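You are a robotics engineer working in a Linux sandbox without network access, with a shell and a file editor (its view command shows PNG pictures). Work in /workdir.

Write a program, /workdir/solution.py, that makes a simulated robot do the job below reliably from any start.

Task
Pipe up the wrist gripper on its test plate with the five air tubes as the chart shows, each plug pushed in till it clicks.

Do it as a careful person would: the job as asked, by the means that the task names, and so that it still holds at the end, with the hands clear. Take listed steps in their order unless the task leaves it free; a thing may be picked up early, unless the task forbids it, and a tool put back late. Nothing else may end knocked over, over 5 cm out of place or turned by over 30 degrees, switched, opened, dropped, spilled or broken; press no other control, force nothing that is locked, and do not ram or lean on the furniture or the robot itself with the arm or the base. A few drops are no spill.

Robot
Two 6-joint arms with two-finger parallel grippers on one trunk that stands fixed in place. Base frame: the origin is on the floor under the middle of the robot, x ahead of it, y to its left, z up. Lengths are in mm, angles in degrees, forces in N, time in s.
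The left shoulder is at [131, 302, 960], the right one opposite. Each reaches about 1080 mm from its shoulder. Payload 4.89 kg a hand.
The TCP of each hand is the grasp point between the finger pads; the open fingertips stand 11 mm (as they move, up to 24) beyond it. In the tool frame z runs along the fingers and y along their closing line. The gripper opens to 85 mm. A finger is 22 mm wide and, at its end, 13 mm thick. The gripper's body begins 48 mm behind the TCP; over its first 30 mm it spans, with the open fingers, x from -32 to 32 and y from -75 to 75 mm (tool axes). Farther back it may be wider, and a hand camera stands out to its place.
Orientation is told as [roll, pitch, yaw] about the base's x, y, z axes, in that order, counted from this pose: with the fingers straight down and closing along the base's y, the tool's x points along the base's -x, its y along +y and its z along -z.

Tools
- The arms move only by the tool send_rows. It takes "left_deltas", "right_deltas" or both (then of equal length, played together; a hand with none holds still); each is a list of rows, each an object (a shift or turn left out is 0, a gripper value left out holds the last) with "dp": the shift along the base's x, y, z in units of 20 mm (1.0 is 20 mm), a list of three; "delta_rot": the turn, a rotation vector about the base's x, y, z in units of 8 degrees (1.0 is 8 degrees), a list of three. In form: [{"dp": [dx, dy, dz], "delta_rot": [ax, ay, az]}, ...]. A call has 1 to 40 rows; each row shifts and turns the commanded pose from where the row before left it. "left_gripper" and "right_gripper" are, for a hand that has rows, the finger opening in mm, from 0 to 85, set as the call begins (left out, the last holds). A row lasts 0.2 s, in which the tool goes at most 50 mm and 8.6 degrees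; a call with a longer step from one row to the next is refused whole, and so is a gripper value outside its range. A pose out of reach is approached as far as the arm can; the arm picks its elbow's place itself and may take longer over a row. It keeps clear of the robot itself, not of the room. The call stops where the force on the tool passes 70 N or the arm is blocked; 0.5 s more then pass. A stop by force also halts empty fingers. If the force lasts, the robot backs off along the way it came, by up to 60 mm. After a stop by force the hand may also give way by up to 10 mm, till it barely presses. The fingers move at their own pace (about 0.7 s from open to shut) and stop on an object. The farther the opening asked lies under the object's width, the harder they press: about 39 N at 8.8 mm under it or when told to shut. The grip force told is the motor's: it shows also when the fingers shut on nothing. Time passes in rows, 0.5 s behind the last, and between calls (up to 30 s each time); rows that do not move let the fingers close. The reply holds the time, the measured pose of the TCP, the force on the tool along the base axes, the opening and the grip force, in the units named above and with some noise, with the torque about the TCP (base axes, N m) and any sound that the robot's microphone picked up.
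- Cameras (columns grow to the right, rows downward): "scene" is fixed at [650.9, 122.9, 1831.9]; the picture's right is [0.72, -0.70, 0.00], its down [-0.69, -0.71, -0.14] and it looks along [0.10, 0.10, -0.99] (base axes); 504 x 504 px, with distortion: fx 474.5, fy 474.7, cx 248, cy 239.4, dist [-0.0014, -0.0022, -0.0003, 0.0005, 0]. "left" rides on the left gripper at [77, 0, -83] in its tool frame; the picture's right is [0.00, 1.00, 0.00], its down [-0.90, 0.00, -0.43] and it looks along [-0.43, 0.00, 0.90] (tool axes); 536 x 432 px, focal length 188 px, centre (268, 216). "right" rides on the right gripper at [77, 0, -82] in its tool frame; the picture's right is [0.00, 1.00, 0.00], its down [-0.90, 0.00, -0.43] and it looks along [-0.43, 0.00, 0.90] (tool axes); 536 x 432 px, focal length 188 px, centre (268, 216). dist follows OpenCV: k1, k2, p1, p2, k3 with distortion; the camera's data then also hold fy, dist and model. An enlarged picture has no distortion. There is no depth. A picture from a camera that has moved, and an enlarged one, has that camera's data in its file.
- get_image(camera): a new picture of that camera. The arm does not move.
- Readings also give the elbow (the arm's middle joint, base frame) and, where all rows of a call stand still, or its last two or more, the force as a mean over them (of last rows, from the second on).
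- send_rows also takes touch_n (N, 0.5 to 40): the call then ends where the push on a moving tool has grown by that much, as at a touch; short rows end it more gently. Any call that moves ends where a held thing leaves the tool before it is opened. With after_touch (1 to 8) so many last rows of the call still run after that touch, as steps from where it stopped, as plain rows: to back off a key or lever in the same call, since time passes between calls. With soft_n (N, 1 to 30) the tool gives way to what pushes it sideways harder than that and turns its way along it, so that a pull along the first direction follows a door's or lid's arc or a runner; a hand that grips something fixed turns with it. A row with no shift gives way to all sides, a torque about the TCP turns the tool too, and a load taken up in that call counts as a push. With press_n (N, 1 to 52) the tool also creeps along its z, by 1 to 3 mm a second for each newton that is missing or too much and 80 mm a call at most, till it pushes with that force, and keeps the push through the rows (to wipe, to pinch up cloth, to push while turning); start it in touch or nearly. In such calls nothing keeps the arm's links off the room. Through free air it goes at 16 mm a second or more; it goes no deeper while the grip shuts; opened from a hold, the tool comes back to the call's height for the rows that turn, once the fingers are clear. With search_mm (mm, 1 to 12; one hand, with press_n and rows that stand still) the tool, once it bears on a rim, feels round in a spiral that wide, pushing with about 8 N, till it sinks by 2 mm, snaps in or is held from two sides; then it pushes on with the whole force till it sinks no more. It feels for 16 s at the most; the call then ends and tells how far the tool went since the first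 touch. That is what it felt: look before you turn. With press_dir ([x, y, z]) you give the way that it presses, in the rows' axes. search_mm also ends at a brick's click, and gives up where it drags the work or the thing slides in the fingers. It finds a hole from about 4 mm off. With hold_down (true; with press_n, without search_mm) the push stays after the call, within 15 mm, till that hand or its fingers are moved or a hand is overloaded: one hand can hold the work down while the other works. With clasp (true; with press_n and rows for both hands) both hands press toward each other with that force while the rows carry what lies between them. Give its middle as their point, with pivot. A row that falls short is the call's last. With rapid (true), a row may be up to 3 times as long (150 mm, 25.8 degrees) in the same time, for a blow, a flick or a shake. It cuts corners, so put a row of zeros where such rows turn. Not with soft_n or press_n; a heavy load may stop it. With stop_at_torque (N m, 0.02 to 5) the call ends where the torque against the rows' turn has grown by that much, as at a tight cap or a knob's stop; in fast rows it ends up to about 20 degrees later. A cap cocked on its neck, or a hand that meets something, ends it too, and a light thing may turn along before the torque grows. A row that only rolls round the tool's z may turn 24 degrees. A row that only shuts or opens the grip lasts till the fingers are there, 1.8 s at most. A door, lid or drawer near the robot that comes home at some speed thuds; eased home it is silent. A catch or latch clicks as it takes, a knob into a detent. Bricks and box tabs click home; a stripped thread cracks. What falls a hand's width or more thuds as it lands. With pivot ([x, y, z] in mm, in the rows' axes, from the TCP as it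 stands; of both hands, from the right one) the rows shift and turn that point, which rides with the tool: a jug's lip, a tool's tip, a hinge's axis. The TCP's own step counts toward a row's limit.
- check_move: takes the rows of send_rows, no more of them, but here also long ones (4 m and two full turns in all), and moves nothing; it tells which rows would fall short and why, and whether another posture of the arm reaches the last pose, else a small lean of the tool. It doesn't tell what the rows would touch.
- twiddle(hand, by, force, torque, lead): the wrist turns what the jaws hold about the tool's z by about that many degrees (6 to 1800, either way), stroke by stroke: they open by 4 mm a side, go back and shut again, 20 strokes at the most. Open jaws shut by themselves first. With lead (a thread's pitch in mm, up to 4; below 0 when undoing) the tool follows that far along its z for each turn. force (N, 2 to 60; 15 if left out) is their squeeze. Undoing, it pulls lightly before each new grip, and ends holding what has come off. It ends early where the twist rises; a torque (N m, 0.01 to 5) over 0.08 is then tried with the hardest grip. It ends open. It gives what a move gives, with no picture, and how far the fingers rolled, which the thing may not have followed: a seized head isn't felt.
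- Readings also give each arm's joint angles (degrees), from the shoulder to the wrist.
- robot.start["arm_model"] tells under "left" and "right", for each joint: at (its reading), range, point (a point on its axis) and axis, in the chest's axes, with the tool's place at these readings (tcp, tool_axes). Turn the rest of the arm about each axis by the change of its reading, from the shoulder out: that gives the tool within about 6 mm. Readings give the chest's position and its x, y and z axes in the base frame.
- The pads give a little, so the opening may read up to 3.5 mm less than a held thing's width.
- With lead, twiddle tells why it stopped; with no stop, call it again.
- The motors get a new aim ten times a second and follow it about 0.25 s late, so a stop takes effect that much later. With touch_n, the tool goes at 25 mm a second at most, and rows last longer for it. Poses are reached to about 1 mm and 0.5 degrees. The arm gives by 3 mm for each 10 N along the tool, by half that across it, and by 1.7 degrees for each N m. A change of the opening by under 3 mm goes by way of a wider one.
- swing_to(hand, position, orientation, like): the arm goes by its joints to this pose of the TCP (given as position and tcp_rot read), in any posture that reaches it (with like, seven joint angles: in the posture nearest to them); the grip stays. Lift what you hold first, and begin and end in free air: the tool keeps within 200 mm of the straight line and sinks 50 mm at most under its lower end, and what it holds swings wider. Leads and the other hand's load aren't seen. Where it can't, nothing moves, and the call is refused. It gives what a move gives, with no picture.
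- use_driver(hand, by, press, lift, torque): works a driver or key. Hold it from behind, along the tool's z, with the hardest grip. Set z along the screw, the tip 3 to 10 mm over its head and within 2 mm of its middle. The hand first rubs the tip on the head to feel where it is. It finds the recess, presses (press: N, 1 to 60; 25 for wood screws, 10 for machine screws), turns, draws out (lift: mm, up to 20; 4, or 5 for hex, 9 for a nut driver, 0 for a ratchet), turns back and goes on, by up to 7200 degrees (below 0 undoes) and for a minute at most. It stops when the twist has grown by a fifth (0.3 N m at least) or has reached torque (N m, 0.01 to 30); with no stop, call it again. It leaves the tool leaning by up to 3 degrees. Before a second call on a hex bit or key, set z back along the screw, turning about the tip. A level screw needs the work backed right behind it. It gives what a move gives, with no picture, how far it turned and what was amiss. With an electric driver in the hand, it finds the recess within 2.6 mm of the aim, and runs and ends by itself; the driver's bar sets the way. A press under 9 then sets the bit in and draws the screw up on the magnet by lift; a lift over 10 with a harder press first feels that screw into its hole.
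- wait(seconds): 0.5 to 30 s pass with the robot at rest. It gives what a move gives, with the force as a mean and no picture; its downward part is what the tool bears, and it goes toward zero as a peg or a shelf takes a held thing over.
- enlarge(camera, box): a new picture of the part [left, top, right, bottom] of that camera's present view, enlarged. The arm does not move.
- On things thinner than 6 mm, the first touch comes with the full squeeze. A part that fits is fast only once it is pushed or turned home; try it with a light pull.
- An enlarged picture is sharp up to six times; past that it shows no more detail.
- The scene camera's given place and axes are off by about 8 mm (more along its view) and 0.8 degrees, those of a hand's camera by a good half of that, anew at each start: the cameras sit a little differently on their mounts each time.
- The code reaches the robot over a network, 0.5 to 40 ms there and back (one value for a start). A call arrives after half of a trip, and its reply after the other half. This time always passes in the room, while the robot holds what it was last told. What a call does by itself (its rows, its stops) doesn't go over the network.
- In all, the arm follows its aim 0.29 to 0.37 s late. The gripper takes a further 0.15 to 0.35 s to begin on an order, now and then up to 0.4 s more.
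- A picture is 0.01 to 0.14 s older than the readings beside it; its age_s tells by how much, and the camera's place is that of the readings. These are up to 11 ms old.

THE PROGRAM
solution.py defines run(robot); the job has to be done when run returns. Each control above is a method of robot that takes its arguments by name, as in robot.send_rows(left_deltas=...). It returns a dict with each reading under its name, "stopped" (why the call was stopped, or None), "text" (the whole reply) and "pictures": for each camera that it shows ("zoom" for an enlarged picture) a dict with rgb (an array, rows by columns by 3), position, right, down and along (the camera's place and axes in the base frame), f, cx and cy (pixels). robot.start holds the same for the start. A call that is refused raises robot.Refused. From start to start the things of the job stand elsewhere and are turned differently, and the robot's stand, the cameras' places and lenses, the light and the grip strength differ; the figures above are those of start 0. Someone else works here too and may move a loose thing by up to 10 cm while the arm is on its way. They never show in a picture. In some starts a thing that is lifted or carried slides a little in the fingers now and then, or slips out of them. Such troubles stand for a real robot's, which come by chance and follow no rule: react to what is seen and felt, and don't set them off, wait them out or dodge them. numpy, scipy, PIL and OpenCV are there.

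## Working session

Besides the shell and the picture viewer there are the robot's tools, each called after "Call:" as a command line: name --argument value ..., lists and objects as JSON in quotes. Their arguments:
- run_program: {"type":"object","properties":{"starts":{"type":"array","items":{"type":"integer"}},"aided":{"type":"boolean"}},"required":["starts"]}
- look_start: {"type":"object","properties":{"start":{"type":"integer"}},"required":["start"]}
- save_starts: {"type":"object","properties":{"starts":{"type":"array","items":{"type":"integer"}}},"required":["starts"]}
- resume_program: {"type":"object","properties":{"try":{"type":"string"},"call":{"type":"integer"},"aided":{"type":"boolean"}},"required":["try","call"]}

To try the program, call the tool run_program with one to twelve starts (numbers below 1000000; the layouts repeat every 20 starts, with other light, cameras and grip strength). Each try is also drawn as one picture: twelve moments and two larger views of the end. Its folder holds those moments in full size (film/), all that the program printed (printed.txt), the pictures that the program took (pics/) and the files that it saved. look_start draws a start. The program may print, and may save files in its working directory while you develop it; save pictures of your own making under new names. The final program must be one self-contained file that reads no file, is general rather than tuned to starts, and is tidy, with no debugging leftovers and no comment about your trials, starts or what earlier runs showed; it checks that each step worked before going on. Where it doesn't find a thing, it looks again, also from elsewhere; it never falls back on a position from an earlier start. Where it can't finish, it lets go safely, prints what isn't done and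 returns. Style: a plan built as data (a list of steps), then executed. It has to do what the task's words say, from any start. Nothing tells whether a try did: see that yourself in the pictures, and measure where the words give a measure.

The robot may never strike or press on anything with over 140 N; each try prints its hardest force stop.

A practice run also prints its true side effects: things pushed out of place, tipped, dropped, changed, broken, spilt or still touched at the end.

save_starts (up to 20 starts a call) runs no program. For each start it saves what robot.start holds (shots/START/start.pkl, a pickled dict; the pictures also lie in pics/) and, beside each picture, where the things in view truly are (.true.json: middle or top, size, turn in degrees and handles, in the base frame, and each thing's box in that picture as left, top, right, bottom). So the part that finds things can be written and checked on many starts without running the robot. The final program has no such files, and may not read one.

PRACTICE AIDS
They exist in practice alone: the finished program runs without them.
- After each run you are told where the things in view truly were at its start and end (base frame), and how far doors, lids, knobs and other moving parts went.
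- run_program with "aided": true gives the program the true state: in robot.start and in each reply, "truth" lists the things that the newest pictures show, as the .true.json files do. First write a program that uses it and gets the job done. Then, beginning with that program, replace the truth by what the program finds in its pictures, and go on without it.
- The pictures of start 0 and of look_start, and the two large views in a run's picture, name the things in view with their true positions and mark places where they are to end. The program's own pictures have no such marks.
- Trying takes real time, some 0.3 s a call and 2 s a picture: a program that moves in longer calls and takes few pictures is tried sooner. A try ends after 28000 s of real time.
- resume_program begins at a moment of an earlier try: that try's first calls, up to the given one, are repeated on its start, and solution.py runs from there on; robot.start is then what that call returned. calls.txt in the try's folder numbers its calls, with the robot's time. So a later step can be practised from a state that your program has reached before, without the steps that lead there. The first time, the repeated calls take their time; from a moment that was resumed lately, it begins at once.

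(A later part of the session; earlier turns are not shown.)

```bash
cd /workdir && cat src/c_rig.py src/d_plug.py
```

```text
# Spots on and before the rig (their x, y and z values), with their brightness and blueness against the bench.
LOOKS = [
    (np.linspace(24, 62, 4), np.r_[-105:-28:6j, 28:105:6j], 17, (0.3, -0.4)),
    ([4, 40, 75], [-138, 138], -25, (0.3, -0.4)),
    ([108, 122, 137], np.linspace(-115, 75, 12), 83, (-0.6, -0.35)),
    ([108, 116, 130, 137], np.linspace(90, 122, 5), 83, (-0.4, 1.3)),
    ([150, 160], [-90, -76, -15, 0], 80, (-0.9, -0.4)),
    ([-45, -25], np.linspace(-130, 130, 12), BENCH, (0, 0)),
]


def spot_rig(picture):
    """The rough place and heading of the rig (base frame), from the look of its top in a picture."""
    view = View(picture, picture['position'], np.array([picture[key] for key in ('right', 'down', 'along')]).T)
    tones = cv2.GaussianBlur(np.log(view.rgb + 8), (0, 0), 0.8)
    tones = np.dstack([tones[..., 1], 3 * (tones[..., 2] - tones[..., 0])])
    spots, expected = map(np.array, zip(*[(spot, tone) for xs, ys, z, tone in LOOKS
                                          for spot in grid(xs, ys, [z]).reshape(-1, 3)]))
    expected = np.float32(expected - expected.mean(0))
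    pitch, best = 6, (0,)
    origins = grid(np.arange(400, 1300, pitch), np.arange(-700, 700, pitch), [BENCH_HEIGHT - BENCH])[:, :, 0]
    layers = {z: cv2.GaussianBlur(sample(tones, view.project(origins + z * Z)), (0, 0), 1) for z in set(spots[:, 2])}
    for yaw in range(-39, 40, 3):
        offsets = np.round(spots @ turn(0, 0, yaw).T / pitch).astype(int)
        seen = np.array([np.roll(layers[z], -offset[:2], (0, 1)) for z, offset in zip(spots[:, 2], offsets)])
        seen -= seen.mean(0)
        spread = np.sqrt(np.einsum('nijc,nijc->ij', seen, seen) + 0.02 * len(spots))
        scores = np.einsum('nijc,nc->ij', seen, expected) / spread / np.linalg.norm(expected)
        if scores.max() > best[0]:
            best = scores.max(), origins.reshape(-1, 3)[scores.argmax()], yaw
    if best[0] < 0.8:
        raise Trouble('the picture does not show it')
    return best[1], turn(0, 0, best[2])


def ring_scores(view, centre, reach, pitch):
    """How much each point near centre, in the plane of the ports' mouths, looks like a bore in a blue ring."""
    offsets = np.arange(-7, 7.01, pitch)
    radius = np.hypot(offsets[None], offsets[:, None])
    template = cv2.GaussianBlur((radius > 4.2).astype(np.float32), (0, 0), 0.5 / pitch)
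    plane = centre + grid([0], *[np.arange(-half - 7, half + 7.01, pitch) for half in reach])[0]
    blueness = view.read(view.rgb[..., 2] - view.rgb[..., 0], plane)
    disc = np.float32(radius < 6.8)
    template = (template - template[disc > 0].mean()) * disc
    mean, square = (cv2.matchTemplate(image, disc, cv2.TM_CCORR) / disc.sum() for image in (blueness, blueness ** 2))
    spread = np.sqrt((np.maximum(square - mean ** 2, 0) + 4) * disc.sum())
    edge = len(offsets) // 2
    scores = cv2.matchTemplate(blueness, template, cv2.TM_CCORR) / spread / np.linalg.norm(template)
    return np.float32(scores), plane[edge:-edge, edge:-edge]


def find_ring(view, port, reach):
    """The pixel of a port's mouth, or None if it doesn't show."""
    scores, plane = ring_scores(view, port, (reach, reach), 0.25)
    if scores.max() < 0.8:
        return None
    weights = np.maximum(scores - scores.max() + 0.04, 0)
    return view.project(np.tensordot(weights, plane, 2) / weights.sum())


def match_ports(view):
    """The shift and turn of the rig's frame that best lays all ports on rings in a view."""
    ports = np.array(list(PORTS.values()))
    marks = np.ones(view.rgb.shape[:2], np.uint8)
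    for depth in (-30, 10, 60, 110):
        scores, plane = ring_scores(view, np.array([depth, 0, 0.8 * depth]), (220, 110), 0.5)
        for u, v in view.project(plane[(scores > 0.82) & (scores == cv2.dilate(scores, np.ones((15, 15))))]):
            cv2.circle(marks, (round(u), round(v)), 0, 0)
    nearness = np.exp(-(cv2.distanceTransform(marks, cv2.DIST_L2, 5).clip(0, 50) / 7) ** 2)
    shifts = grid(*[np.arange(-half, half + 1, 4) for half in (56, 100, 56)]).reshape(-1, 1, 3)
    best = (0,)
    for yaw in np.arange(-8, 8.1, 2):
        count = view.read(nearness, shifts + ports @ turn(0, 0, yaw).T).sum(1)
        if count.max() > best[0]:
            best = count.max(), shifts[count.argmax(), 0], yaw
    if best[0] < 5.5:
        raise Trouble('the ports are not in sight')
    return best[1:]


def adjust(arm, sightings, rig_too):
    """Fits the camera's mount, and with rig_too the rig's frame, to the rings that were sighted."""
    def errors(x):
        shift, axes = x[6:9] * rig_too, turn(0, 0, x[9] * rig_too)
        misses = [x[:3] / 20, x[3:6] / 2, x[6:] / 100]
        for view, ports, pixels in sightings:
            view.position, view.axes = arm.camera(*arm.frame.from_base(*view.hand), x[:6])
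            misses.append((view.project(ports @ axes.T + shift) - pixels).ravel())
        return np.concatenate(misses)

    fit = least_squares(errors, np.r_[arm.mount, np.zeros(4)], loss='soft_l1', f_scale=0.3)
    arm.mount = fit.x[:6]
    arm.frame.shift(fit.x[6:9] * rig_too, fit.x[9] * rig_too)
    return np.median(np.abs(fit.fun[10:]))


def survey(arm, poses, rig_too):
    """Looks at the ports from several sides to calibrate a hand's camera, and with rig_too to locate the rig."""
    ports, sightings = np.array(list(PORTS.values())), []
    for yaw, tilt, spin, distance in poses:
        axes = attitude(yaw, tilt)
        sight = axes @ turn(0, -15, 0) @ Z
        axes = turn(*sight * spin) @ axes
        target = ports[ports[:, 2] == 0].mean(0) if distance < 200 else ports.mean(0)
        position = target - distance * sight - axes @ arm.CAMERA_PLACE
        if not arm.reaches(position, axes):
            continue
        arm.move(position, axes, rest=2, grip=85)
        view = arm.look(target, 2)
        if rig_too and not sightings:
            arm.frame.shift(*match_ports(view))
            view.position, view.axes = arm.camera(*arm.pose)
        rings = [(port, find_ring(view, port, 16 if len(sightings) < 3 else 6)) for port in ports]
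        rings = [ring for ring in rings if ring[1] is not None]
        if len(rings) >= 2:
            sightings.append((view, *map(np.array, zip(*rings))))
            error = adjust(arm, sightings, rig_too)
    if len(sightings) < 3 or error > 0.5:
        raise Trouble(f'the {arm.name} camera did not get the ports into sight')
    bench = grid(np.arange(-120, -10, 3), np.arange(-250, 250, 3), [BENCH]).reshape(-1, 3)
    pixels = [(view.rgb, view.project(bench), view) for view, _, _ in sightings]
    arm.bench_colour = np.median(np.concatenate([sample(rgb, uv)[view.shows(uv)] for rgb, uv, view in pixels]), 0)


@dataclass
class Plug:
    """A plug's pose: the middle of its barrel's front face, and the heading and rise of its stem."""
    front: np.ndarray
    yaw: float
    pitch: float = 0.0
    score: float = 0.0  # how clearly it shows: about 1 for a plug in full view

    @property
    def axes(self):
        return turn(0, 0, self.yaw) @ turn(0, -self.pitch, 0)

    @property
    def vector(self):
        return np.r_[self.front, self.yaw, self.pitch]

    def at(self, along):
        return self.front + along * self.axes[:, 0]

    def moved(self, change):
        return Plug(self.front + change[:3], self.yaw + change[3], self.pitch + change[4])


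def plug_filter(yaw, pitch):
    """Weights that respond to a barrel with a tube behind it and nothing of its colour beside or ahead of it."""
    along, across, _ = (grid(*[np.arange(-42, 42.1, pitch)] * 2, [0])[:, :, 0] @ turn(0, 0, yaw)).T
    along, across = along.T, np.abs(across.T)
    zones = [(1.0, (np.abs(along) < 11) & (across > 2.5) & (across < 6.5)),
             (-0.5, (np.abs(along) < 16) & (across > 11) & (across < 15)),
             (-0.4, (along > 19) & (along < 30) & (across < 5)),
             (-0.2, (along < -22) & (along > -32) & (across > 5) & (across < 9)),
             (0.25, (along < -20) & (along > -38) & (across < 2.5))]
    return np.float32(sum(weight * zone / zone.sum() for weight, zone in zones))


def spot_plugs(views, colour, middle, half, heights, screens):
    """Rough poses of the plugs that all views show around middle, likeliest first. Screens are boxes to ignore."""
    pitch, yaws = 1.5, np.arange(-180, 180, 15)
    filters = np.stack([plug_filter(yaw, pitch) for yaw in yaws], -1)
    found = []
    for height in heights:
        plane = grid(*[np.arange(c - h, c + h, pitch) for c, h in zip(middle, half)], [height])[:, :, 0]
        overhead = np.min([view.read(view.likeness(colour), plane) for view in views], 0).astype(np.float32)
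        for view in views:
            overhead[overhead > 0] *= ~view.hidden(plane[overhead > 0], screens, 1.5)
        solid = cv2.dilate(cv2.blur(cv2.erode(overhead, np.ones((4, 4))), (5, 5)), np.ones((5, 5)))
        places = (solid > 0.2) & (cv2.blur(overhead, (25, 25)) < 0.8)  # thicker than a tube, yet no broad patch
        windows = sliding_window_view(np.pad(overhead, len(filters) // 2), filters.shape[:2])
        scores = np.zeros((*overhead.shape, len(yaws)), np.float32)
        scores[places] = np.tensordot(windows[places], filters)
        best = scores.max(-1) - 0.3 * ramp(solid, 0.5, 0.2)
        for i, j in np.argwhere((best > 0.65) & (best == cv2.dilate(best, np.ones((9, 9))))):
            yaw = float(yaws[scores[i, j].argmax()])
            found.append(Plug(plane[i, j] + 13.5 * heading(yaw), yaw, score=best[i, j]))
    plugs = []
    for plug in sorted(found, key=lambda plug: -plug.score):
        if all(np.linalg.norm((plug.at(-13) - other.at(-13))[:2]) > 11 for other in plugs):
            plugs.append(plug)
    return plugs


def outline(view, plug, circles, count=70):
    """Points (in the plug's axes) along the outline of a part of a plug, and the picture's outward normals there."""
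    angles = np.linspace(0, 2 * np.pi, 48, endpoint=False)
    points = np.concatenate([np.c_[0 * angles + along, radius * np.cos(angles), radius * np.sin(angles)]
                             for along, radius in circles])
    uv = view.project(plug.front + points @ plug.axes.T)
    hull = cv2.convexHull(np.float32(uv), returnPoints=False).ravel()
    hull = np.r_[hull, hull[0]]
    sides = np.diff(uv[hull], axis=0)
    lengths = np.r_[0, np.cumsum(np.linalg.norm(sides, axis=1))]
    stations = (np.arange(count) + 0.5) / count * lengths[-1]
    normals = unit(sides[np.searchsorted(lengths, stations) - 1] @ [[0, -1], [1, 0]])
    return np.array([np.interp(stations, lengths, points[hull, k]) for k in range(3)]).T, normals


def find_edges(view, colour, plug, reach, held):
    """Where a barrel's colour or a stem's steel ends, within reach mm of its expected outline."""
    points, normals = outline(view, plug, STEM if colour == 'steel' else BARREL)
    if held:  # the pads darken the barrel's flanks, and the barrel hides the stem's root
        seen = points[:, 0] > 9 if colour == 'steel' else np.abs(points[:, 1]) < 6.3
        points, normals = points[seen], normals[seen]
    scale = view.f / ((plug.front - view.position) @ view.axes[:, 2])
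    offsets = np.arange(-reach - 1, reach + 1.01, 0.0625)
    uv = view.project(plug.front + points @ plug.axes.T)
    lines = uv[:, None] + scale * offsets[:, None] * normals[:, None]
    like, tones = sample(view.likeness(colour), lines), sample(np.sqrt(cv2.GaussianBlur(view.rgb, (0, 0), 0.8)), lines)
    inner, outer = like[:, 4:-28], like[:, 28:-4]
    drop = inner * (1 - 0.6 * outer) if colour == 'steel' else np.maximum(inner - outer, 0)
    if colour == 'black':  # its shadow looks black too, but is lighter
        drop = np.maximum(drop, inner * ramp(tones[:, 28:-4, 2] / (tones[:, 4:-28, 2] + 0.1), 1.08, 1.25))
    strength = drop * np.linalg.norm(tones[:, 18:-14] - tones[:, 14:-18], axis=-1)
    peak = (strength * np.exp(-0.5 * (offsets[16:-16] / reach) ** 2)).argmax(1)
    good = drop[np.arange(len(peak)), peak] > 0.33
    return view, points[good], normals[good] / scale, (uv + scale * offsets[16 + peak, None] * normals)[good], len(good)


def fit_plug(plug, views, colour, expected=None, reaches=(6, 4, 3, 2, 1.5, 1)):
    """Refines a plug's pose on its outline, and gives the share of the outline that matches.

    A lying plug takes two views. For one that the fingers hold, one view and the expected pose are enough.
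    """
    held = expected is not None
    anchor, leeway = (expected, (12, 3, 3, 3, 25)) if held else (plug, (40, 40, 40, 90, 60))
    for reach in reaches:
        edges = [find_edges(view, part, plug, reach, held) for view in views for part in (colour, 'steel')[:1 + held]]

        def misses(change):
            trial = plug.moved(change)
            return [((view.project(trial.front + points @ trial.axes.T) - pixels) * normals).sum(1)
                    for view, points, normals, pixels, _ in edges]

        def errors(change):
            return np.concatenate(misses(change) + [(plug.vector + change - anchor.vector) / leeway / 4])

        change = least_squares(errors, np.zeros(5), loss='cauchy', f_scale=0.25 * reach).x
        matches = [(np.abs(miss) < 0.6 * reach).sum() / edge[-1] for miss, edge in zip(misses(change), edges)]
        plug = plug.moved(change)
    return plug, np.mean(matches) if held else min(matches)


def fit_held(expected, view, colour):
    """Like fit_plug, for a plug between the fingers that may have slid or turned there."""
    reaches = (3, 2, 1, 0.5)
    fits = [fit_plug(expected, [view], colour, expected, reaches[skip:]) for skip in (0, 2)]
    if max(match for _, match in fits) < 0.87:
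        for along, pitch in grid([-5, 0, 5], [-24, -12, 0, 12, 24]).reshape(-1, 2):
            guess = Plug(expected.at(HOLD + along), 0.0, expected.pitch + pitch)
            guess.front = guess.at(-HOLD)
            fits.append(fit_plug(guess, [view], colour, expected, reaches))
    return max(fits, key=lambda fit: fit[1] - 0.002 * abs(fit[0].pitch - expected.pitch) - 0.01 * abs(fit[0].yaw))


def snagged_side(view, plug, colour):
    """On which side of a held plug's stem another tube shows, where the barrel would pinch it: 1, -1 or 0 for none."""
    for side in (-1, 1):
        strip = grid(np.arange(1, 24), side * np.linspace(3.5, 9, 8), [-5]).reshape(-1, 3)
        if any(view.read(view.likeness(other), plug.front + strip @ plug.axes.T).mean() > 0.035
               for other in ('red', 'yellow', 'green') if other != colour):
            return side
    return 0


def trace_tube(view, colour, start, yaw):
    """Follows a tube through a view from a point on it, and gives its course as if it lay on the bench."""
    point, like = view.onto(start, BENCH + TUBE_RADIUS), view.likeness(colour)
    like = like - cv2.morphologyEx(like, cv2.MORPH_OPEN, np.ones((17, 17)))  # broad patches are no tubes
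    bends, stretch = np.arange(-45, 46, 5.0), np.arange(2, 12.1, 2)[:, None]
    course, faint = [point], 0
    while len(course) < TUBE_LENGTHS[colour] / PACE + 10 and faint < 3:
        first = point + heading(yaw + bends)[:, None, None] * stretch
        second = first[:, :, -1:] + heading(yaw + bends[:, None] + bends)[:, :, None] * stretch
        score = sum(view.read(like, leg).mean(-1) for leg in (first, second)) / 2
        best = (score - 0.002 * np.abs(bends[:, None]) - 0.002 * np.abs(bends)).max(1).argmax()
        faint = faint + 1 if score[best].max() < 0.3 else 0
        yaw += bends[best]
        point = point + PACE * heading(yaw)
        course.append(point)
    return np.array(course[:len(course) - faint])


def raise_course(course, views, colour):
    """Lifts the points of a course that was traced in one view to the heights at which a second view shows them."""
    heights = np.arange(BENCH + TUBE_RADIUS, 100, 2.0)
    points = views[0].onto(course[:, None], heights[:, None])
    misfit = 0.003 * (heights - heights[0]) - views[1].read(views[1].likeness(colour), points)
    bending = 0.015 * (heights[:, None] - heights) ** 2
    totals = [misfit[0]]
    for row in misfit[1:]:
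        totals.append(row + (totals[-1] + bending).min(1))
    levels = [totals[-1].argmin()]
    for total in totals[-2::-1]:
        levels.append((total + bending[levels[-1]]).argmin())
    return points[np.arange(len(course)), levels[::-1]]


def fit_tube(view, colour, point, yaw):
    """A point on the tube and its heading there, next to where it is expected, or None if it isn't there."""
    lines = grid(np.arange(-12, 12.1, 0.5), np.arange(-24, 25, 4)).reshape(-1, 2)
    middles, ahead = point + lines[:, :1] * heading(yaw + 90), heading(yaw + lines[:, 1])
    strips = middles[:, None] + ahead[:, None] * np.arange(-12, 13, 2)[:, None]
    aside = heading(yaw + lines[:, 1] + 90)[:, None]
    score = sum(weight * view.read(view.likeness(colour), strips + offset * aside).mean(1)
                for offset, weight in ((-6, -0.3), (-1.3, 0.4), (0, 0.2), (1.3, 0.4), (6, -0.3)))
    best = (score - 0.01 * np.abs(lines[:, 0])).argmax()
    return (middles[best], yaw + lines[best, 1]) if score[best] > 0.35 else None


def interruptions(view, colour, course):
    """The points along a course at which the tube's colour doesn't show."""
    line = np.linspace(course[:-1], course[1:], 8, endpoint=False, axis=1).reshape(-1, 3)
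    across = heading(bearing(np.gradient(line, axis=0)) + 90)[:, None] * np.arange(-3, 3.1, 0.75)[:, None]
    return line[view.read(view.likeness(colour), line[:, None] + across, 1.0).max(1) < 0.52]


def clutter(views, middle, yaw, along, across, merge):
    """The share that tubes and plugs cover of two level strips, one on each side of a line."""
    half = grid(np.arange(*along, 2), np.arange(*across, 1.5), [0]).reshape(-1, 3)
    points = np.r_[middle[:2], max(middle[2] - 3, BENCH + 3)] + np.r_[half, half * (1, -1, 1)] @ turn(0, 0, yaw).T
    colours = other_colours('black') if within(middle, [ON_RIG]) else COLOURS  # the rig has black parts of its own
    return merge([np.max([view.read(view.likeness(colour), points, 0.3) for colour in colours], 0)
                  for view in views], 0).mean()


def room_map(view, colours):
    """Gives a function that tells how far points on the bench lie from the nearest tube of these colours."""
    corner, pitch = np.array([-214, -480]), 2
    plane = grid(np.arange(corner[0], 230, pitch), np.arange(corner[1], 560, pitch), [BENCH + 3])[:, :, 0]
    taken = np.zeros(plane.shape[:2], bool)
    for colour in colours:
        taken |= view.read(view.likeness(colour), plane) > 0.5
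    taken[taken] = ~view.hidden(plane[taken], RIG.values(), 5)
    distances = pitch * np.minimum(cv2.distanceTransform(np.uint8(~taken), cv2.DIST_L2, 3), 500)
    return lambda points: sample(distances, ((points[..., :2] - corner) / pitch)[..., ::-1])


def drawn(nodes, frictions, pinches, shifts, twists, steps=7):
    """Where the nodes of a tube (x + jy) come to lie after each of a batch of pulls.

    The tube is a springy rod that slides on the bench; the frictions are given against its bending stiffness.
    """
    count, links = len(pinches), len(nodes) - 1
    lengths, rest = np.abs(np.diff(nodes)), np.unwrap(np.angle(np.diff(nodes)))
    spans = np.tri(links + 1, links, -1)
    spans = (spans - spans[pinches][:, None]) * lengths
    # The unknowns are the turn of each link and the shift of the pinched node.
    bends = np.diff(np.eye(links, links + 2), axis=0)
    stiffness = bends.T * np.where(np.abs(np.diff(rest)) > 0.45, 0.3, 1) @ bends / lengths.mean()  # a kink is softer
    lifted = np.abs(np.arange(links + 1) - pinches[:, None]) < 7
    driven = np.eye(links + 2)[pinches] + np.r_[np.zeros(links), 1, 1]
    drive = np.c_[np.tile(np.radians(twists)[:, None], links), shifts.real, shifts.imag] / steps
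    state, slides = np.zeros((count, links + 2)), np.ones((count, links + 1))
    for grip in [1000] * steps + [0, 0]:
        rates = np.concatenate([1j * spans * np.exp(1j * (rest + state[:, None, :links])),
                                np.tile([1, 1j], (count, links + 1, 1))], -1)
        rates, slides = np.concatenate([rates.real, rates.imag], 1), slides + 5
        rubbing = frictions * ~(lifted & (grip > 0))
        for _ in range(3):
            drag = rates.transpose(0, 2, 1) * np.tile(rubbing / (slides + 0.1), 2)[:, None] @ rates
            change = np.linalg.solve(stiffness + drag + grip * driven[:, None] * np.eye(links + 2),
                                     (grip * driven * drive - state @ stiffness)[..., None])
            slides = np.hypot(*np.split((rates @ change)[..., 0], 2, axis=1))
        state += change[..., 0] / np.maximum(np.abs(change[:, :links]).max(1) / 0.4, 1)
    places = (spans * np.exp(1j * (rest + state[:, None, :links]))).sum(-1)
    return places + (nodes[pinches] + state[:, links:] @ (1, 1j))[:, None]


def after_pulls(course, anchors, indices, shifts, twists):
    """Every second point of a course after each of a batch of pulls; anchors holds its other end, if that is fixed."""
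    points = course[::2]
    frictions = np.full(len(points), TUBE_FRICTION)
    frictions[:3] = PLUG_FRICTION
    for anchor in anchors:  # it leaves the port straight and curves round to the end of the course
        share = np.linspace(0, 1, 11)[1:, None]
        bow = (1 - share) ** 2 * points[-1] + 2 * share * (1 - share) * (anchor - 110 * X) + share ** 2 * anchor
        points, frictions = np.r_[points, bow], np.r_[frictions, np.zeros(8), 1, 1]
    frictions[-3:] = np.maximum(frictions[-3:], PLUG_FRICTION)
    nodes = drawn(points @ (1, 1j, 0), frictions, indices // 2, shifts @ (1, 1j, 0), twists)[:, :len(course[::2])]
    return np.stack([nodes.real, nodes.imag, np.full(nodes.shape, BENCH + RADIUS)], -1)
```

```bash
cd /workdir && sed -n 1,410p src/e_job.py
```

```text
# Camera poses for the surveys: heading, tilt, spin about the line of sight, distance.
SURVEYS = {
    'left': [(0, 35, 0, 330), (0, 40, 60, 260), (30, 40, 0, 240), (0, 58, 0, 260), (-30, 40, 0, 240),
             (0, 40, -60, 260), (0, 45, 0, 230), (0, 20, 0, 160), (0, 15, 0, 260)],
    'right': [(10, 45, 0, 300), (35, 40, 0, 250), (20, 45, 50, 290), (20, 58, 0, 250), (20, 45, -50, 290)],
}
# Places from which the left camera overlooks the bench; the first two show all of it, the third one faces the rig.
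LOOKOUTS = np.array([(-135, 260, 320), (-135, -190, 320), (-190, 10, 330), (-110, 380, 360), (-170, -280, 380)], float)

FINGERTIP, FINGER_HALF_WIDTH = 23.6, 11.0
OPENING, TUBE_OPENING = 20.0, 12.0
BARREL_WIDTHS, TUBE_WIDTHS = (11, 15.4), (0.8, 5.5)  # what the opening reads when the fingers hold one
LOW, HIGH = 0.8, 4.7  # the fingertips' clearance over a free bench, and over one on which tubes lie
LEANS = (0, 5, 10, 15)  # how far the hand may lean forward against a plug that it takes
LOOK_HEIGHT = 85.0
SHED_HEIGHT = 230.0  # no loop of tube that clings to a finger can follow it so high
DRAG_HEIGHT, OFF_RIG_HEIGHT, HOIST_HEIGHT = 15.0, 65.0, 205.0  # by so much a pinched tube is lifted
STAND_OFF, FREE_DEPTH = 8.0, 6.5  # a stem waits so far before a bore, and goes so far into it without force
OVERDRIVE = 8.0  # so far beyond a stop the hand is sent, to push on it with some 25 N


def box_points(low, high):
    return grid(*[np.linspace(a, b, int((b - a) / 9) + 2) for a, b in zip(low, high)]).reshape(-1, 3)


def hand_bulk(opening):
    """Points that fill the hand, in tool axes: fingers, knuckles, links, body, connector and camera."""
    finger, knuckle, link = opening / 2 + np.array([13, 33, 63])
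    return np.concatenate([box_points(*box) for box in (
        ((-11, -finger, -13), (11, finger, FINGERTIP)), ((-13, -knuckle, -36), (13, knuckle, -13)),
        ((-14, -link, -95), (14, link, -36)), ((-38, -40, -160), (38, 40, -50)), ((-57, -25, -120), (-35, 25, -85)),
        ((62, -22, -117), (97, 22, -84)))])


HANDS = {opening: hand_bulk(opening) for opening in (OPENING, TUBE_OPENING)}


def floor_under(point, yaw, opening):
    """The height of the bench under the fingertips, or of the gripper's top if they come down on that."""
    corner = np.array([FINGER_HALF_WIDTH, opening / 2 + 13, 0])
    tips = point * (1, 1, 0) + box_points(-corner, corner) @ turn(0, 0, yaw).T
    return max([BENCH] + [RIG[part][1][2] for part in ('gripper', 'jaws', 'flange') if within(tips, [RIG[part]], 3).any()])


@dataclass
class Sighting:
    score: float
    plugs: list
    view: View


@dataclass
class Grasp:
    arm: Arm
    position: np.ndarray
    axes: np.ndarray
    lean: float
    slack: float  # how much higher the fingers would still take hold


@dataclass
class Pull:
    """A way to move a loose tube: pinch it at point, lift it, take it to goal and turn it by twist."""
    cost: float
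    colour: str
    point: np.ndarray
    goal: np.ndarray
    yaw: float
    twist: float
    plug: Plug  # where its plug should then lie
    lift: float
    lead: np.ndarray  # from where, against the goal, the hand comes down


class Space:
    """The room that the rig and the other tubes leave for moving a tube. Its methods rate moves by costs."""

    def __init__(self, view, others, hanging, obstacles):
        self.room, self.hanging, self.obstacles = room_map(view, others), room_map(view, hanging), obstacles

    def nearness(self, points, margin):
        return ramp(self.room(points), margin, 0).mean(-1)

    def sweeping(self, starts, ends, low=True):
        """For going straight from starts to ends. Only what goes low meets the tubes that lie loose."""
        tracks = np.linspace(starts, ends, 14, axis=1)
        return np.linalg.norm(ends - starts, axis=-1) * (
            3 * low * self.nearness(tracks, 16) + 8 * ramp(self.hanging(tracks), 20, 0).mean(-1)
            + 2 * within(tracks, self.obstacles, 8).mean(-1))

    def lying(self, courses, side):
        """For coming to lie along these courses. A tube that waits for its turn is to keep well to a side (1 or -1)."""
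        barrels = courses[:, 1]
        tubes = (600 * self.nearness(courses, 30) + 250 * self.nearness(courses[:, :4], 45)
                 + 120 * ramp(self.room(courses).min(-1), 20, 8))
        fixtures = 30 * within(courses, self.obstacles + BEYOND, 8).sum(-1) + 120 * within(barrels, self.obstacles, 45)
        overhang = 2 * np.maximum(-270 - courses[..., 0].min(-1), 0) + 0.3 * np.abs(barrels[:, 0] + 20)
        in_the_way = 3 * np.maximum(260 - side * courses[..., 1], 0).mean(-1) + 40 * within(courses, [LANE], 25).sum(-1)
        return tubes + fixtures + overhang + abs(side) * in_the_way


def count_near(point, others, distance):
    return sum(np.linalg.norm((point - other)[:2]) < distance for other in others)


def is_short(colour):
    """Whether a tube can be lifted right off the bench."""
    return TUBE_LENGTHS[colour] < 1.5 * HOIST_HEIGHT


def tube_yaws(course):
    return bearing(np.gradient(course, axis=0))


def bending(course):
    """By how much a course turns to the left in all."""
    return wrap(np.diff(tube_yaws(course))).sum()


def tangling(course, after):
    """The cost of pulls after which a loose tube's two legs lie too close, or would have passed through each other."""
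    gaps = np.linalg.norm(after[:, :6, None] - after[:, None, -7:], axis=-1)
    states = np.r_[course[None, ::2], after]
    sides = np.cross(states[:, 0] - states[:, 2], states[:, -2] - states[:, 1])[:, 2]
    crossed = sides[1:] * sides[0] < 0
    return 8 * np.maximum(42 - gaps[:, 1].min(-1), 0) + 10 * np.maximum(15 - gaps.min((1, 2)), 0) + 300 * crossed


def list_pulls(colour, course, indices, goals, twists, after, costs, lift, leads):
    yaws = wrap(tube_yaws(course), 180)
    plugs = [Plug(points[0], bearing(points[0] - points[2])) for points in after]
    return [Pull(cost, colour, course[i], goal, yaws[i], twist, plug, lift, lead)
            for cost, i, goal, twist, plug, lead in zip(costs, indices, goals, twists, plugs, leads)
            if within(plug.front, [HANDY_AREA])]


class Job:
    def __init__(self, robot):
        self.robot, self.frame = robot, Frame()
        self.left, self.right = (Arm(robot, name, self.frame) for name in ('left', 'right'))
        self.arms = [self.left]  # those whose cameras are calibrated
        self.entered = {}  # port: the colour of the plug that sticks in it
        self.clicked = set()
        self.last_seen = {}  # colour: place
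        self.pinched = []  # places at which tubes have been pulled
        self.mouth = np.zeros(3)  # of the present step's port
        self.leans = LEANS  # those with which the hand reaches it
        self.random = np.random.default_rng(0)

    # Getting one's bearings

    def wide_pictures(self):
        """One picture of the bench after another, first from the scene camera and then from the left hand."""
        yield self.robot.start['pictures']['scene']
        self.left.park()
        yield self.robot.get_image(camera='scene')['pictures']['scene']
        for side in (150, 0, 300, -150):
            self.left.travel(*self.frame.from_base(self.left.chest + (720, side, 190), DOWN), rest=2)
            yield self.robot.get_image(camera='left')['pictures']['left']

    def locate_rig(self):
        self.right.park()
        for picture in self.wide_pictures():
            try:
                self.frame.origin, self.frame.axes = spot_rig(picture)
                self.left.mount = np.zeros(6)
                return survey(self.left, SURVEYS['left'], rig_too=True)
            except Trouble as trouble:
                print(f'Looking for the rig: {trouble}.')
        raise Trouble('the rig was not found')

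    def calibrate_right(self):
        self.left.park()
        try:
            survey(self.right, SURVEYS['right'], rig_too=False)
            self.arms.append(self.right)
        except Trouble as trouble:
            print(f'Going on with one hand: {trouble}.')
        self.right.park()

    def ports_of(self, colour):
        return [port for port, other in self.entered.items() if other == colour]

    def loose_ends(self, colour):
        return 2 - len(self.ports_of(colour))

    def plugged_boxes(self, colour=None):
        return [(PORTS[port] - (32, 7, 7), PORTS[port] + (0, 7, 7))
                for port in (self.ports_of(colour) if colour else self.entered)]

    def is_clear(self, position, axes, opening=OPENING):
        return not within(position + HANDS[opening] @ axes.T, [*RIG.values(), *BEYOND, *self.plugged_boxes()], 3.0).any()

    # Finding plugs

    def overlook(self, lookout, middle=None):
        axes = attitude(tilt=8)
        self.left.travel(lookout - axes @ Arm.CAMERA_PLACE, axes, rest=1, grip=85)
        return self.left.look(np.array([lookout[0] + 120, lookout[1] if middle is None else middle, BENCH]), 1.5)

    def loose_plugs(self, view, colour):
        fingers = [(view.position + (70, low, -110), view.position + (110, low + 45, -20)) for low in (-80, 35)]
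        screens = [*RIG.values(), *BEYOND, *self.plugged_boxes(colour), *fingers]
        plugs = spot_plugs([view], colour, (0, view.position[1]), (240, 330), [BENCH + RADIUS], screens)
        return [plug for plug in plugs if len(trace_tube(view, colour, plug.at(-31), plug.yaw + 180)) > 4]

    def plugs_on_rig(self, view, colour):
        """The rough poses of plugs that have fallen onto the gripper."""
        level, doubt = RIG['gripper'][1][2] + RADIUS, 0.3 * (colour == 'black')  # the rig has black parts of its own
        return [replace(plug, score=plug.score - doubt)
                for plug in spot_plugs([view], colour, (40, 0), (55, 150), [level], self.plugged_boxes(colour))]

    def sight(self, colour, lookout, phantoms):
        """The likeliest loose plugs of a colour, as seen from a lookout. Each phantom counts against its place."""
        view = self.overlook(lookout)
        plugs = self.loose_plugs(view, colour)
        if (lookout == LOOKOUTS[2]).all():
            plugs += self.plugs_on_rig(view, colour)
        ranks = [(plug.score - 0.2 * count_near(plug.front, phantoms, 15), plug) for plug in plugs]
        ranks = sorted((rank for rank in ranks if rank[0] > 0.5), key=lambda rank: -rank[0])
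        return Sighting(ranks[0][0] if ranks else 0, [plug for _, plug in ranks[:self.loose_ends(colour)]], view)

    def search(self, colour, phantoms):
        """Overlooks the bench from one place after another until a tube shows, and then from right above it."""
        side, best = self.last_seen.get(colour, LOOKOUTS[0])[1], Sighting(-1, [], None)
        for count, lookout in enumerate([*sorted(LOOKOUTS[:2], key=lambda place: abs(place[1] - side)), *LOOKOUTS[2:]]):
            best = max(best, self.sight(colour, lookout, phantoms), key=lambda sighting: sighting.score)
            if best.score > (0.9, 0.8, 0.5)[min(count, 2)]:
                self.last_seen[colour] = best.plugs[0].front
                above = np.clip(best.plugs[0].at(-100), LOOKOUTS[1], LOOKOUTS[0])
                if abs(above[1] - best.view.position[1]) > 150:
                    return max(self.sight(colour, above, phantoms), best, key=lambda sighting: sighting.score > 0)
                break
        return best

    def close_views(self, plug, axes):
        """Two views of a plug from close above it, the second from where the hand goes down."""
        arm, above = self.left, plug.at(HOLD) + (0, 0, LOOK_HEIGHT + 18)
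        aside = sorted((above + 100 * side * axes[:, 1] + (0, 0, 25) for side in (1, -1)),
                       key=lambda place: abs(abs(place[1]) - 250))
        aside = [place for place in aside if self.is_clear(place, axes) and arm.reaches(place, axes)]
        arm.travel(aside[0] if aside else above + axes @ (70, 0, -30), axes, rest=1, grip=OPENING)
        first = arm.look(plug.at(HOLD), 2.5)
        arm.move(above, rest=1)
        return [first, arm.look(plug.at(HOLD), 2.5)]

    def measure(self, views, plug, colour):
        """The exact pose of the plug that was spotted, or None if there is none."""
        level = plug.front[2]
        heights = np.arange(max(level - 18, BENCH + RADIUS), level + 43, 6)
        guesses = spot_plugs(views, colour, plug.at(HOLD)[:2], (55, 55), heights, self.plugged_boxes(colour))
        for guess in sorted(guesses, key=lambda guess: np.linalg.norm(guess.front - plug.front)):
            fits = [fit_plug(start, views, colour) for start in (guess, Plug(guess.at(-27), wrap(guess.yaw + 180)))]
            fitted, match = max(fits, key=lambda fit: fit[1] + 0.1 * fit[0].axes[:, 0] @ plug.axes[:, 0])
            sighted = views[-1].onto(fitted.at(HOLD), level)
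            if (match > 0.5 and np.linalg.norm(sighted - plug.at(HOLD)) < 45 and abs(fitted.pitch) < 45
                    and heights[0] - 5 < fitted.at(HOLD)[2] < level + 53):
                if fitted.at(HOLD)[2] < BENCH + RADIUS + 1 and abs(fitted.pitch) < 8:
                    middle = views[-1].onto(fitted.at(HOLD), BENCH + RADIUS)
                    return Plug(middle - HOLD * heading(fitted.yaw), fitted.yaw)
                sunk = max(BENCH + RADIUS - min(fitted.front[2], fitted.at(-25)[2]), 0)
                return replace(fitted, front=views[-1].onto(fitted.front, fitted.front[2] + sunk))
        return None

    # Taking hold

    def gets_at(self, arm, position, axes, opening):
        spare = 3 * Z * within(position, [ON_RIG], (0, 0, -30))  # the fingertips may touch the gripper's top
        return self.is_clear(position + spare, axes, opening) and arm.reaches(position + LOOK_HEIGHT * Z, axes)

    def barrel_grasp(self, plug, clearance=LOW):
        """The most upright way for the left hand to take a plug by its barrel, or None."""
        floor = floor_under(plug.at(HOLD), plug.yaw, OPENING)
        for lean in self.leans:
            tilt = np.radians(plug.pitch + lean)
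            axes = attitude(plug.yaw, plug.pitch + lean)
            room = max(plug.at(HOLD)[2], BENCH + RADIUS) - floor - clearance - FINGER_HALF_WIDTH * abs(np.sin(tilt))
            depth = min(room / np.cos(tilt), 6.1)  # how far the fingertips reach past the plug's axis
            position = plug.at(HOLD) + (depth - FINGERTIP) * axes[:, 2]
            if depth > 0.5 and self.gets_at(self.left, position, axes, OPENING):
                return Grasp(self.left, position, axes, lean, depth - 1.3)
        return None

    def tube_grasp(self, arm, point, yaw):
        """A way to pinch a tube, or None."""
        floor = floor_under(point, yaw, TUBE_OPENING)
        if point[2] < floor - 3:
            return None
        for lean, depth in ((0, 26), (0, 10), (7, 10)):
            axes = attitude(yaw, lean)
            height = max(floor + 0.5 + 0.12 * lean, point[2] - depth)
            position = np.r_[point[:2], height] - FINGERTIP * axes[:, 2]
            if self.gets_at(arm, position, axes, TUBE_OPENING):
                return Grasp(arm, position, axes, lean, max(point[2], floor + TUBE_RADIUS) - height)
        return None

    def take(self, grasp, opening, widths):
        """Goes down by feel, shuts the fingers, and checks by their gap that they hold the right thing."""
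        arm, hover = grasp.arm, grasp.position + 18 * Z
        if not arm.move(hover + 30 * Z, grasp.axes, grip=opening):
            raise Trouble('the hand does not reach it')
        arm.move(hover, step=15, rest=1)
        arm.settle_at(hover, 1.0)
        arm.nudge(-16.5 * Z, step=5, rest=2, touch_n=8)
        for _ in range(4):
            error = grasp.position - arm.pose[0]
            if arm.force[2] > 4 or abs(error[2]) < 0.4:
                break
            arm.nudge(np.clip(error, -2, 2), rest=2)
        if arm.pose[0][2] - grasp.position[2] > max(grasp.slack, 0.6):
            raise Trouble('the fingers met something on the way down')
        if arm.force[2] > 4:
            arm.nudge((0.3 * arm.force[2] + 0.4) * Z)
        if not widths[0] < arm.grip(0) < widths[1]:
            raise Trouble(f'the fingers shut to {arm.width} mm')

    @staticmethod
    def let_go(arm, opening=OPENING, height=CLEAR_HEIGHT):
        if arm.width < opening - 2:
            arm.grip(opening)
        if arm.aim[0][2] < height:
            arm.move([*arm.aim[0][:2], height], step=25)

    def pick(self, spotted, colour):
        """Takes a plug by its barrel and gives its pose, or None if a closer look shows no plug there."""
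        views = self.close_views(spotted, self.barrel_grasp(spotted).axes)
        plug = self.measure(views, spotted, colour)
        if plug:
            crowding = clutter(views, plug.at(HOLD), plug.yaw, (-12, 13), (10, 28), np.min)
            grasp = (crowding > 0.025 and self.barrel_grasp(plug, HIGH)) or self.barrel_grasp(plug)
            if not grasp or crowding > 0.225:
                raise Trouble('the hand does not get at the plug')
            self.take(grasp, OPENING, BARREL_WIDTHS)
        return plug

    # Freeing plugs that can't be taken where they lie

    def free_course(self, colour, plugs, view):
        """The course of a tube from the tip of a loose plug on, as far as it is free to move, or None."""
        ports, length = self.ports_of(colour), int(TUBE_LENGTHS[colour] / PACE)
        legs = [trace_tube(view, colour, plug.at(-31), plug.yaw + 180) for plug in plugs]
        legs = [leg for leg, plug in zip(legs, plugs) if len(leg) > (4 if plug.score > 0.8 else 9 if ports else length)]
        if ports and not legs:  # the loose end doesn't show, so the tube is followed from its port
            course = trace_tube(view, colour, PORTS[ports[0]] - 40 * X, 180.0)
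            legs = [course[-3::-1]] if len(course) > 0.75 * length else []
        if ports or len(legs) == 2:  # each leg ends at the bend, unless it has to make up for the other one
            legs = [leg[:max(length // 2 - 1, 0 if ports else length - 5 - len(other))] for leg, other in zip(legs, legs[::-1])]
        legs = [np.r_[leg[0] + np.arange(PLUG_POINTS, 0, -1)[:, None] * (leg[0] - leg[2]) / 2, leg] for leg in legs]
        return np.concatenate([leg[::way] for leg, way in zip(legs, (1, -1))]) if legs else None

    def covering_tubes(self, colour, course, view):
        """The free courses of the loose tubes that lie on top of this one. Lifting it would take them along."""
        exposed = course[3:PLUG_POINTS + 17] if self.ports_of(colour) else course[3:-3]
        gaps = interruptions(view, colour, exposed)
        if len(exposed) < PLUG_POINTS + 14:  # it was lost from sight early
            gaps = np.r_[gaps, course[-1:]]
        others = [other for other in other_colours(colour)
                  if self.loose_ends(other) and (room_map(view, [other])(gaps) < 7).any()]
        return {other: theirs for other, theirs in self.courses_of(others, view).items() if cdist(theirs, gaps).min() < 30}

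    def courses_of(self, colours, view):
        """The free courses of those of these tubes that show clearly, by colour."""
        courses = {}
        for colour in colours:
            plugs = [plug for plug in self.loose_plugs(view, colour) if plug.score > 0.8][:self.loose_ends(colour)]
            if plugs and plugs[0].score > 0.85:
                self.last_seen[colour] = plugs[0].front
                courses[colour] = self.free_course(colour, plugs, view)
        return courses

    def pinch_costs(self, course, views, anchored):
        """The cost of pinching a tube at each point of its course."""
        yaws, costs = wrap(tube_yaws(course), 180), np.full(len(course), np.inf)
        for i in range(PLUG_POINTS + 1, len(course) - (1 if anchored else PLUG_POINTS + 1), 2):
            if any(self.tube_grasp(arm, course[i], yaws[i]) for arm in self.arms):
                share = clutter(views, course[i], yaws[i], (-14, 15), (6, 21), np.mean)
                costs[i] = 1500 * share + 200 * ramp(share, 0.01, 0.05) + 150 * count_near(course[i], self.pinched, 20)
        return costs

    def slides(self, colour, course, pinch_costs, space, side, lift):
        """Draws ways to slide a tube over the bench, and rates the likelier ones by where it would come to lie."""
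        anchors, contact = [PORTS[port] - 30 * X for port in self.ports_of(colour)], DRAG_HEIGHT / lift
        indices = self.random.integers(len(course), size=20000)
        ways, distances, twists = self.random.uniform((-180, 30, -50), (180, 220, 50), (len(indices), 3)).T
        goals = course[indices] + distances[:, None] * heading(ways)
        pushed = (heading(ways) @ course.T).max(1) - (heading(ways) * course[indices]).sum(1)
        costs = (pinch_costs[indices] + contact * space.sweeping(course[indices], goals)
                 + 0.8 * np.maximum(pushed - 50, 0))
        costs[~within(goals, [WORK_AREA])] = np.inf
        for anchor in anchors:
            leash = 0.9 * (TUBE_LENGTHS[colour] - PACE * (indices - PLUG_POINTS))
            costs[np.linalg.norm(goals - anchor, axis=1) > leash] = np.inf
        chosen = np.argsort(costs + self.random.uniform(0, 150, len(costs)))[:min(900, np.isfinite(costs).sum())]
        if not len(chosen):
            return []
        indices, goals, twists = indices[chosen], goals[chosen], twists[chosen]
        after = after_pulls(course, anchors, indices, goals - course[indices], twists)
        costs = (costs[chosen] + 0.1 * distances[chosen] + 0.3 * np.abs(twists)
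                 + contact * space.sweeping(course[[2]], after[:, 1]) + space.lying(after, side))
        if not anchors:
            costs += space.sweeping(course[[-2]], after[:, -1]) + tangling(course, after)
        return list_pulls(colour, course, indices, goals, twists, after, costs, lift, 0 * goals)

    def hoists(self, colour, course, pinch_costs, space):
        """Draws ways to lift a short tube over the others and to lay it down on the far left, and rates them."""
        indices = self.random.integers(len(course), size=6000)
        indices = indices[np.isfinite(pinch_costs[indices])]
        xs, ys, twists = self.random.uniform((-160, 260, -40), (60, 450, 40), (len(indices), 3)).T
        goals, bend = np.c_[xs, ys, course[indices, 2]], course[cdist(course, course[[0, -1]]).min(1).argmax()]
        after = np.array([goal + (course[::2] - course[i]) @ turn(0, 0, twist).T
```

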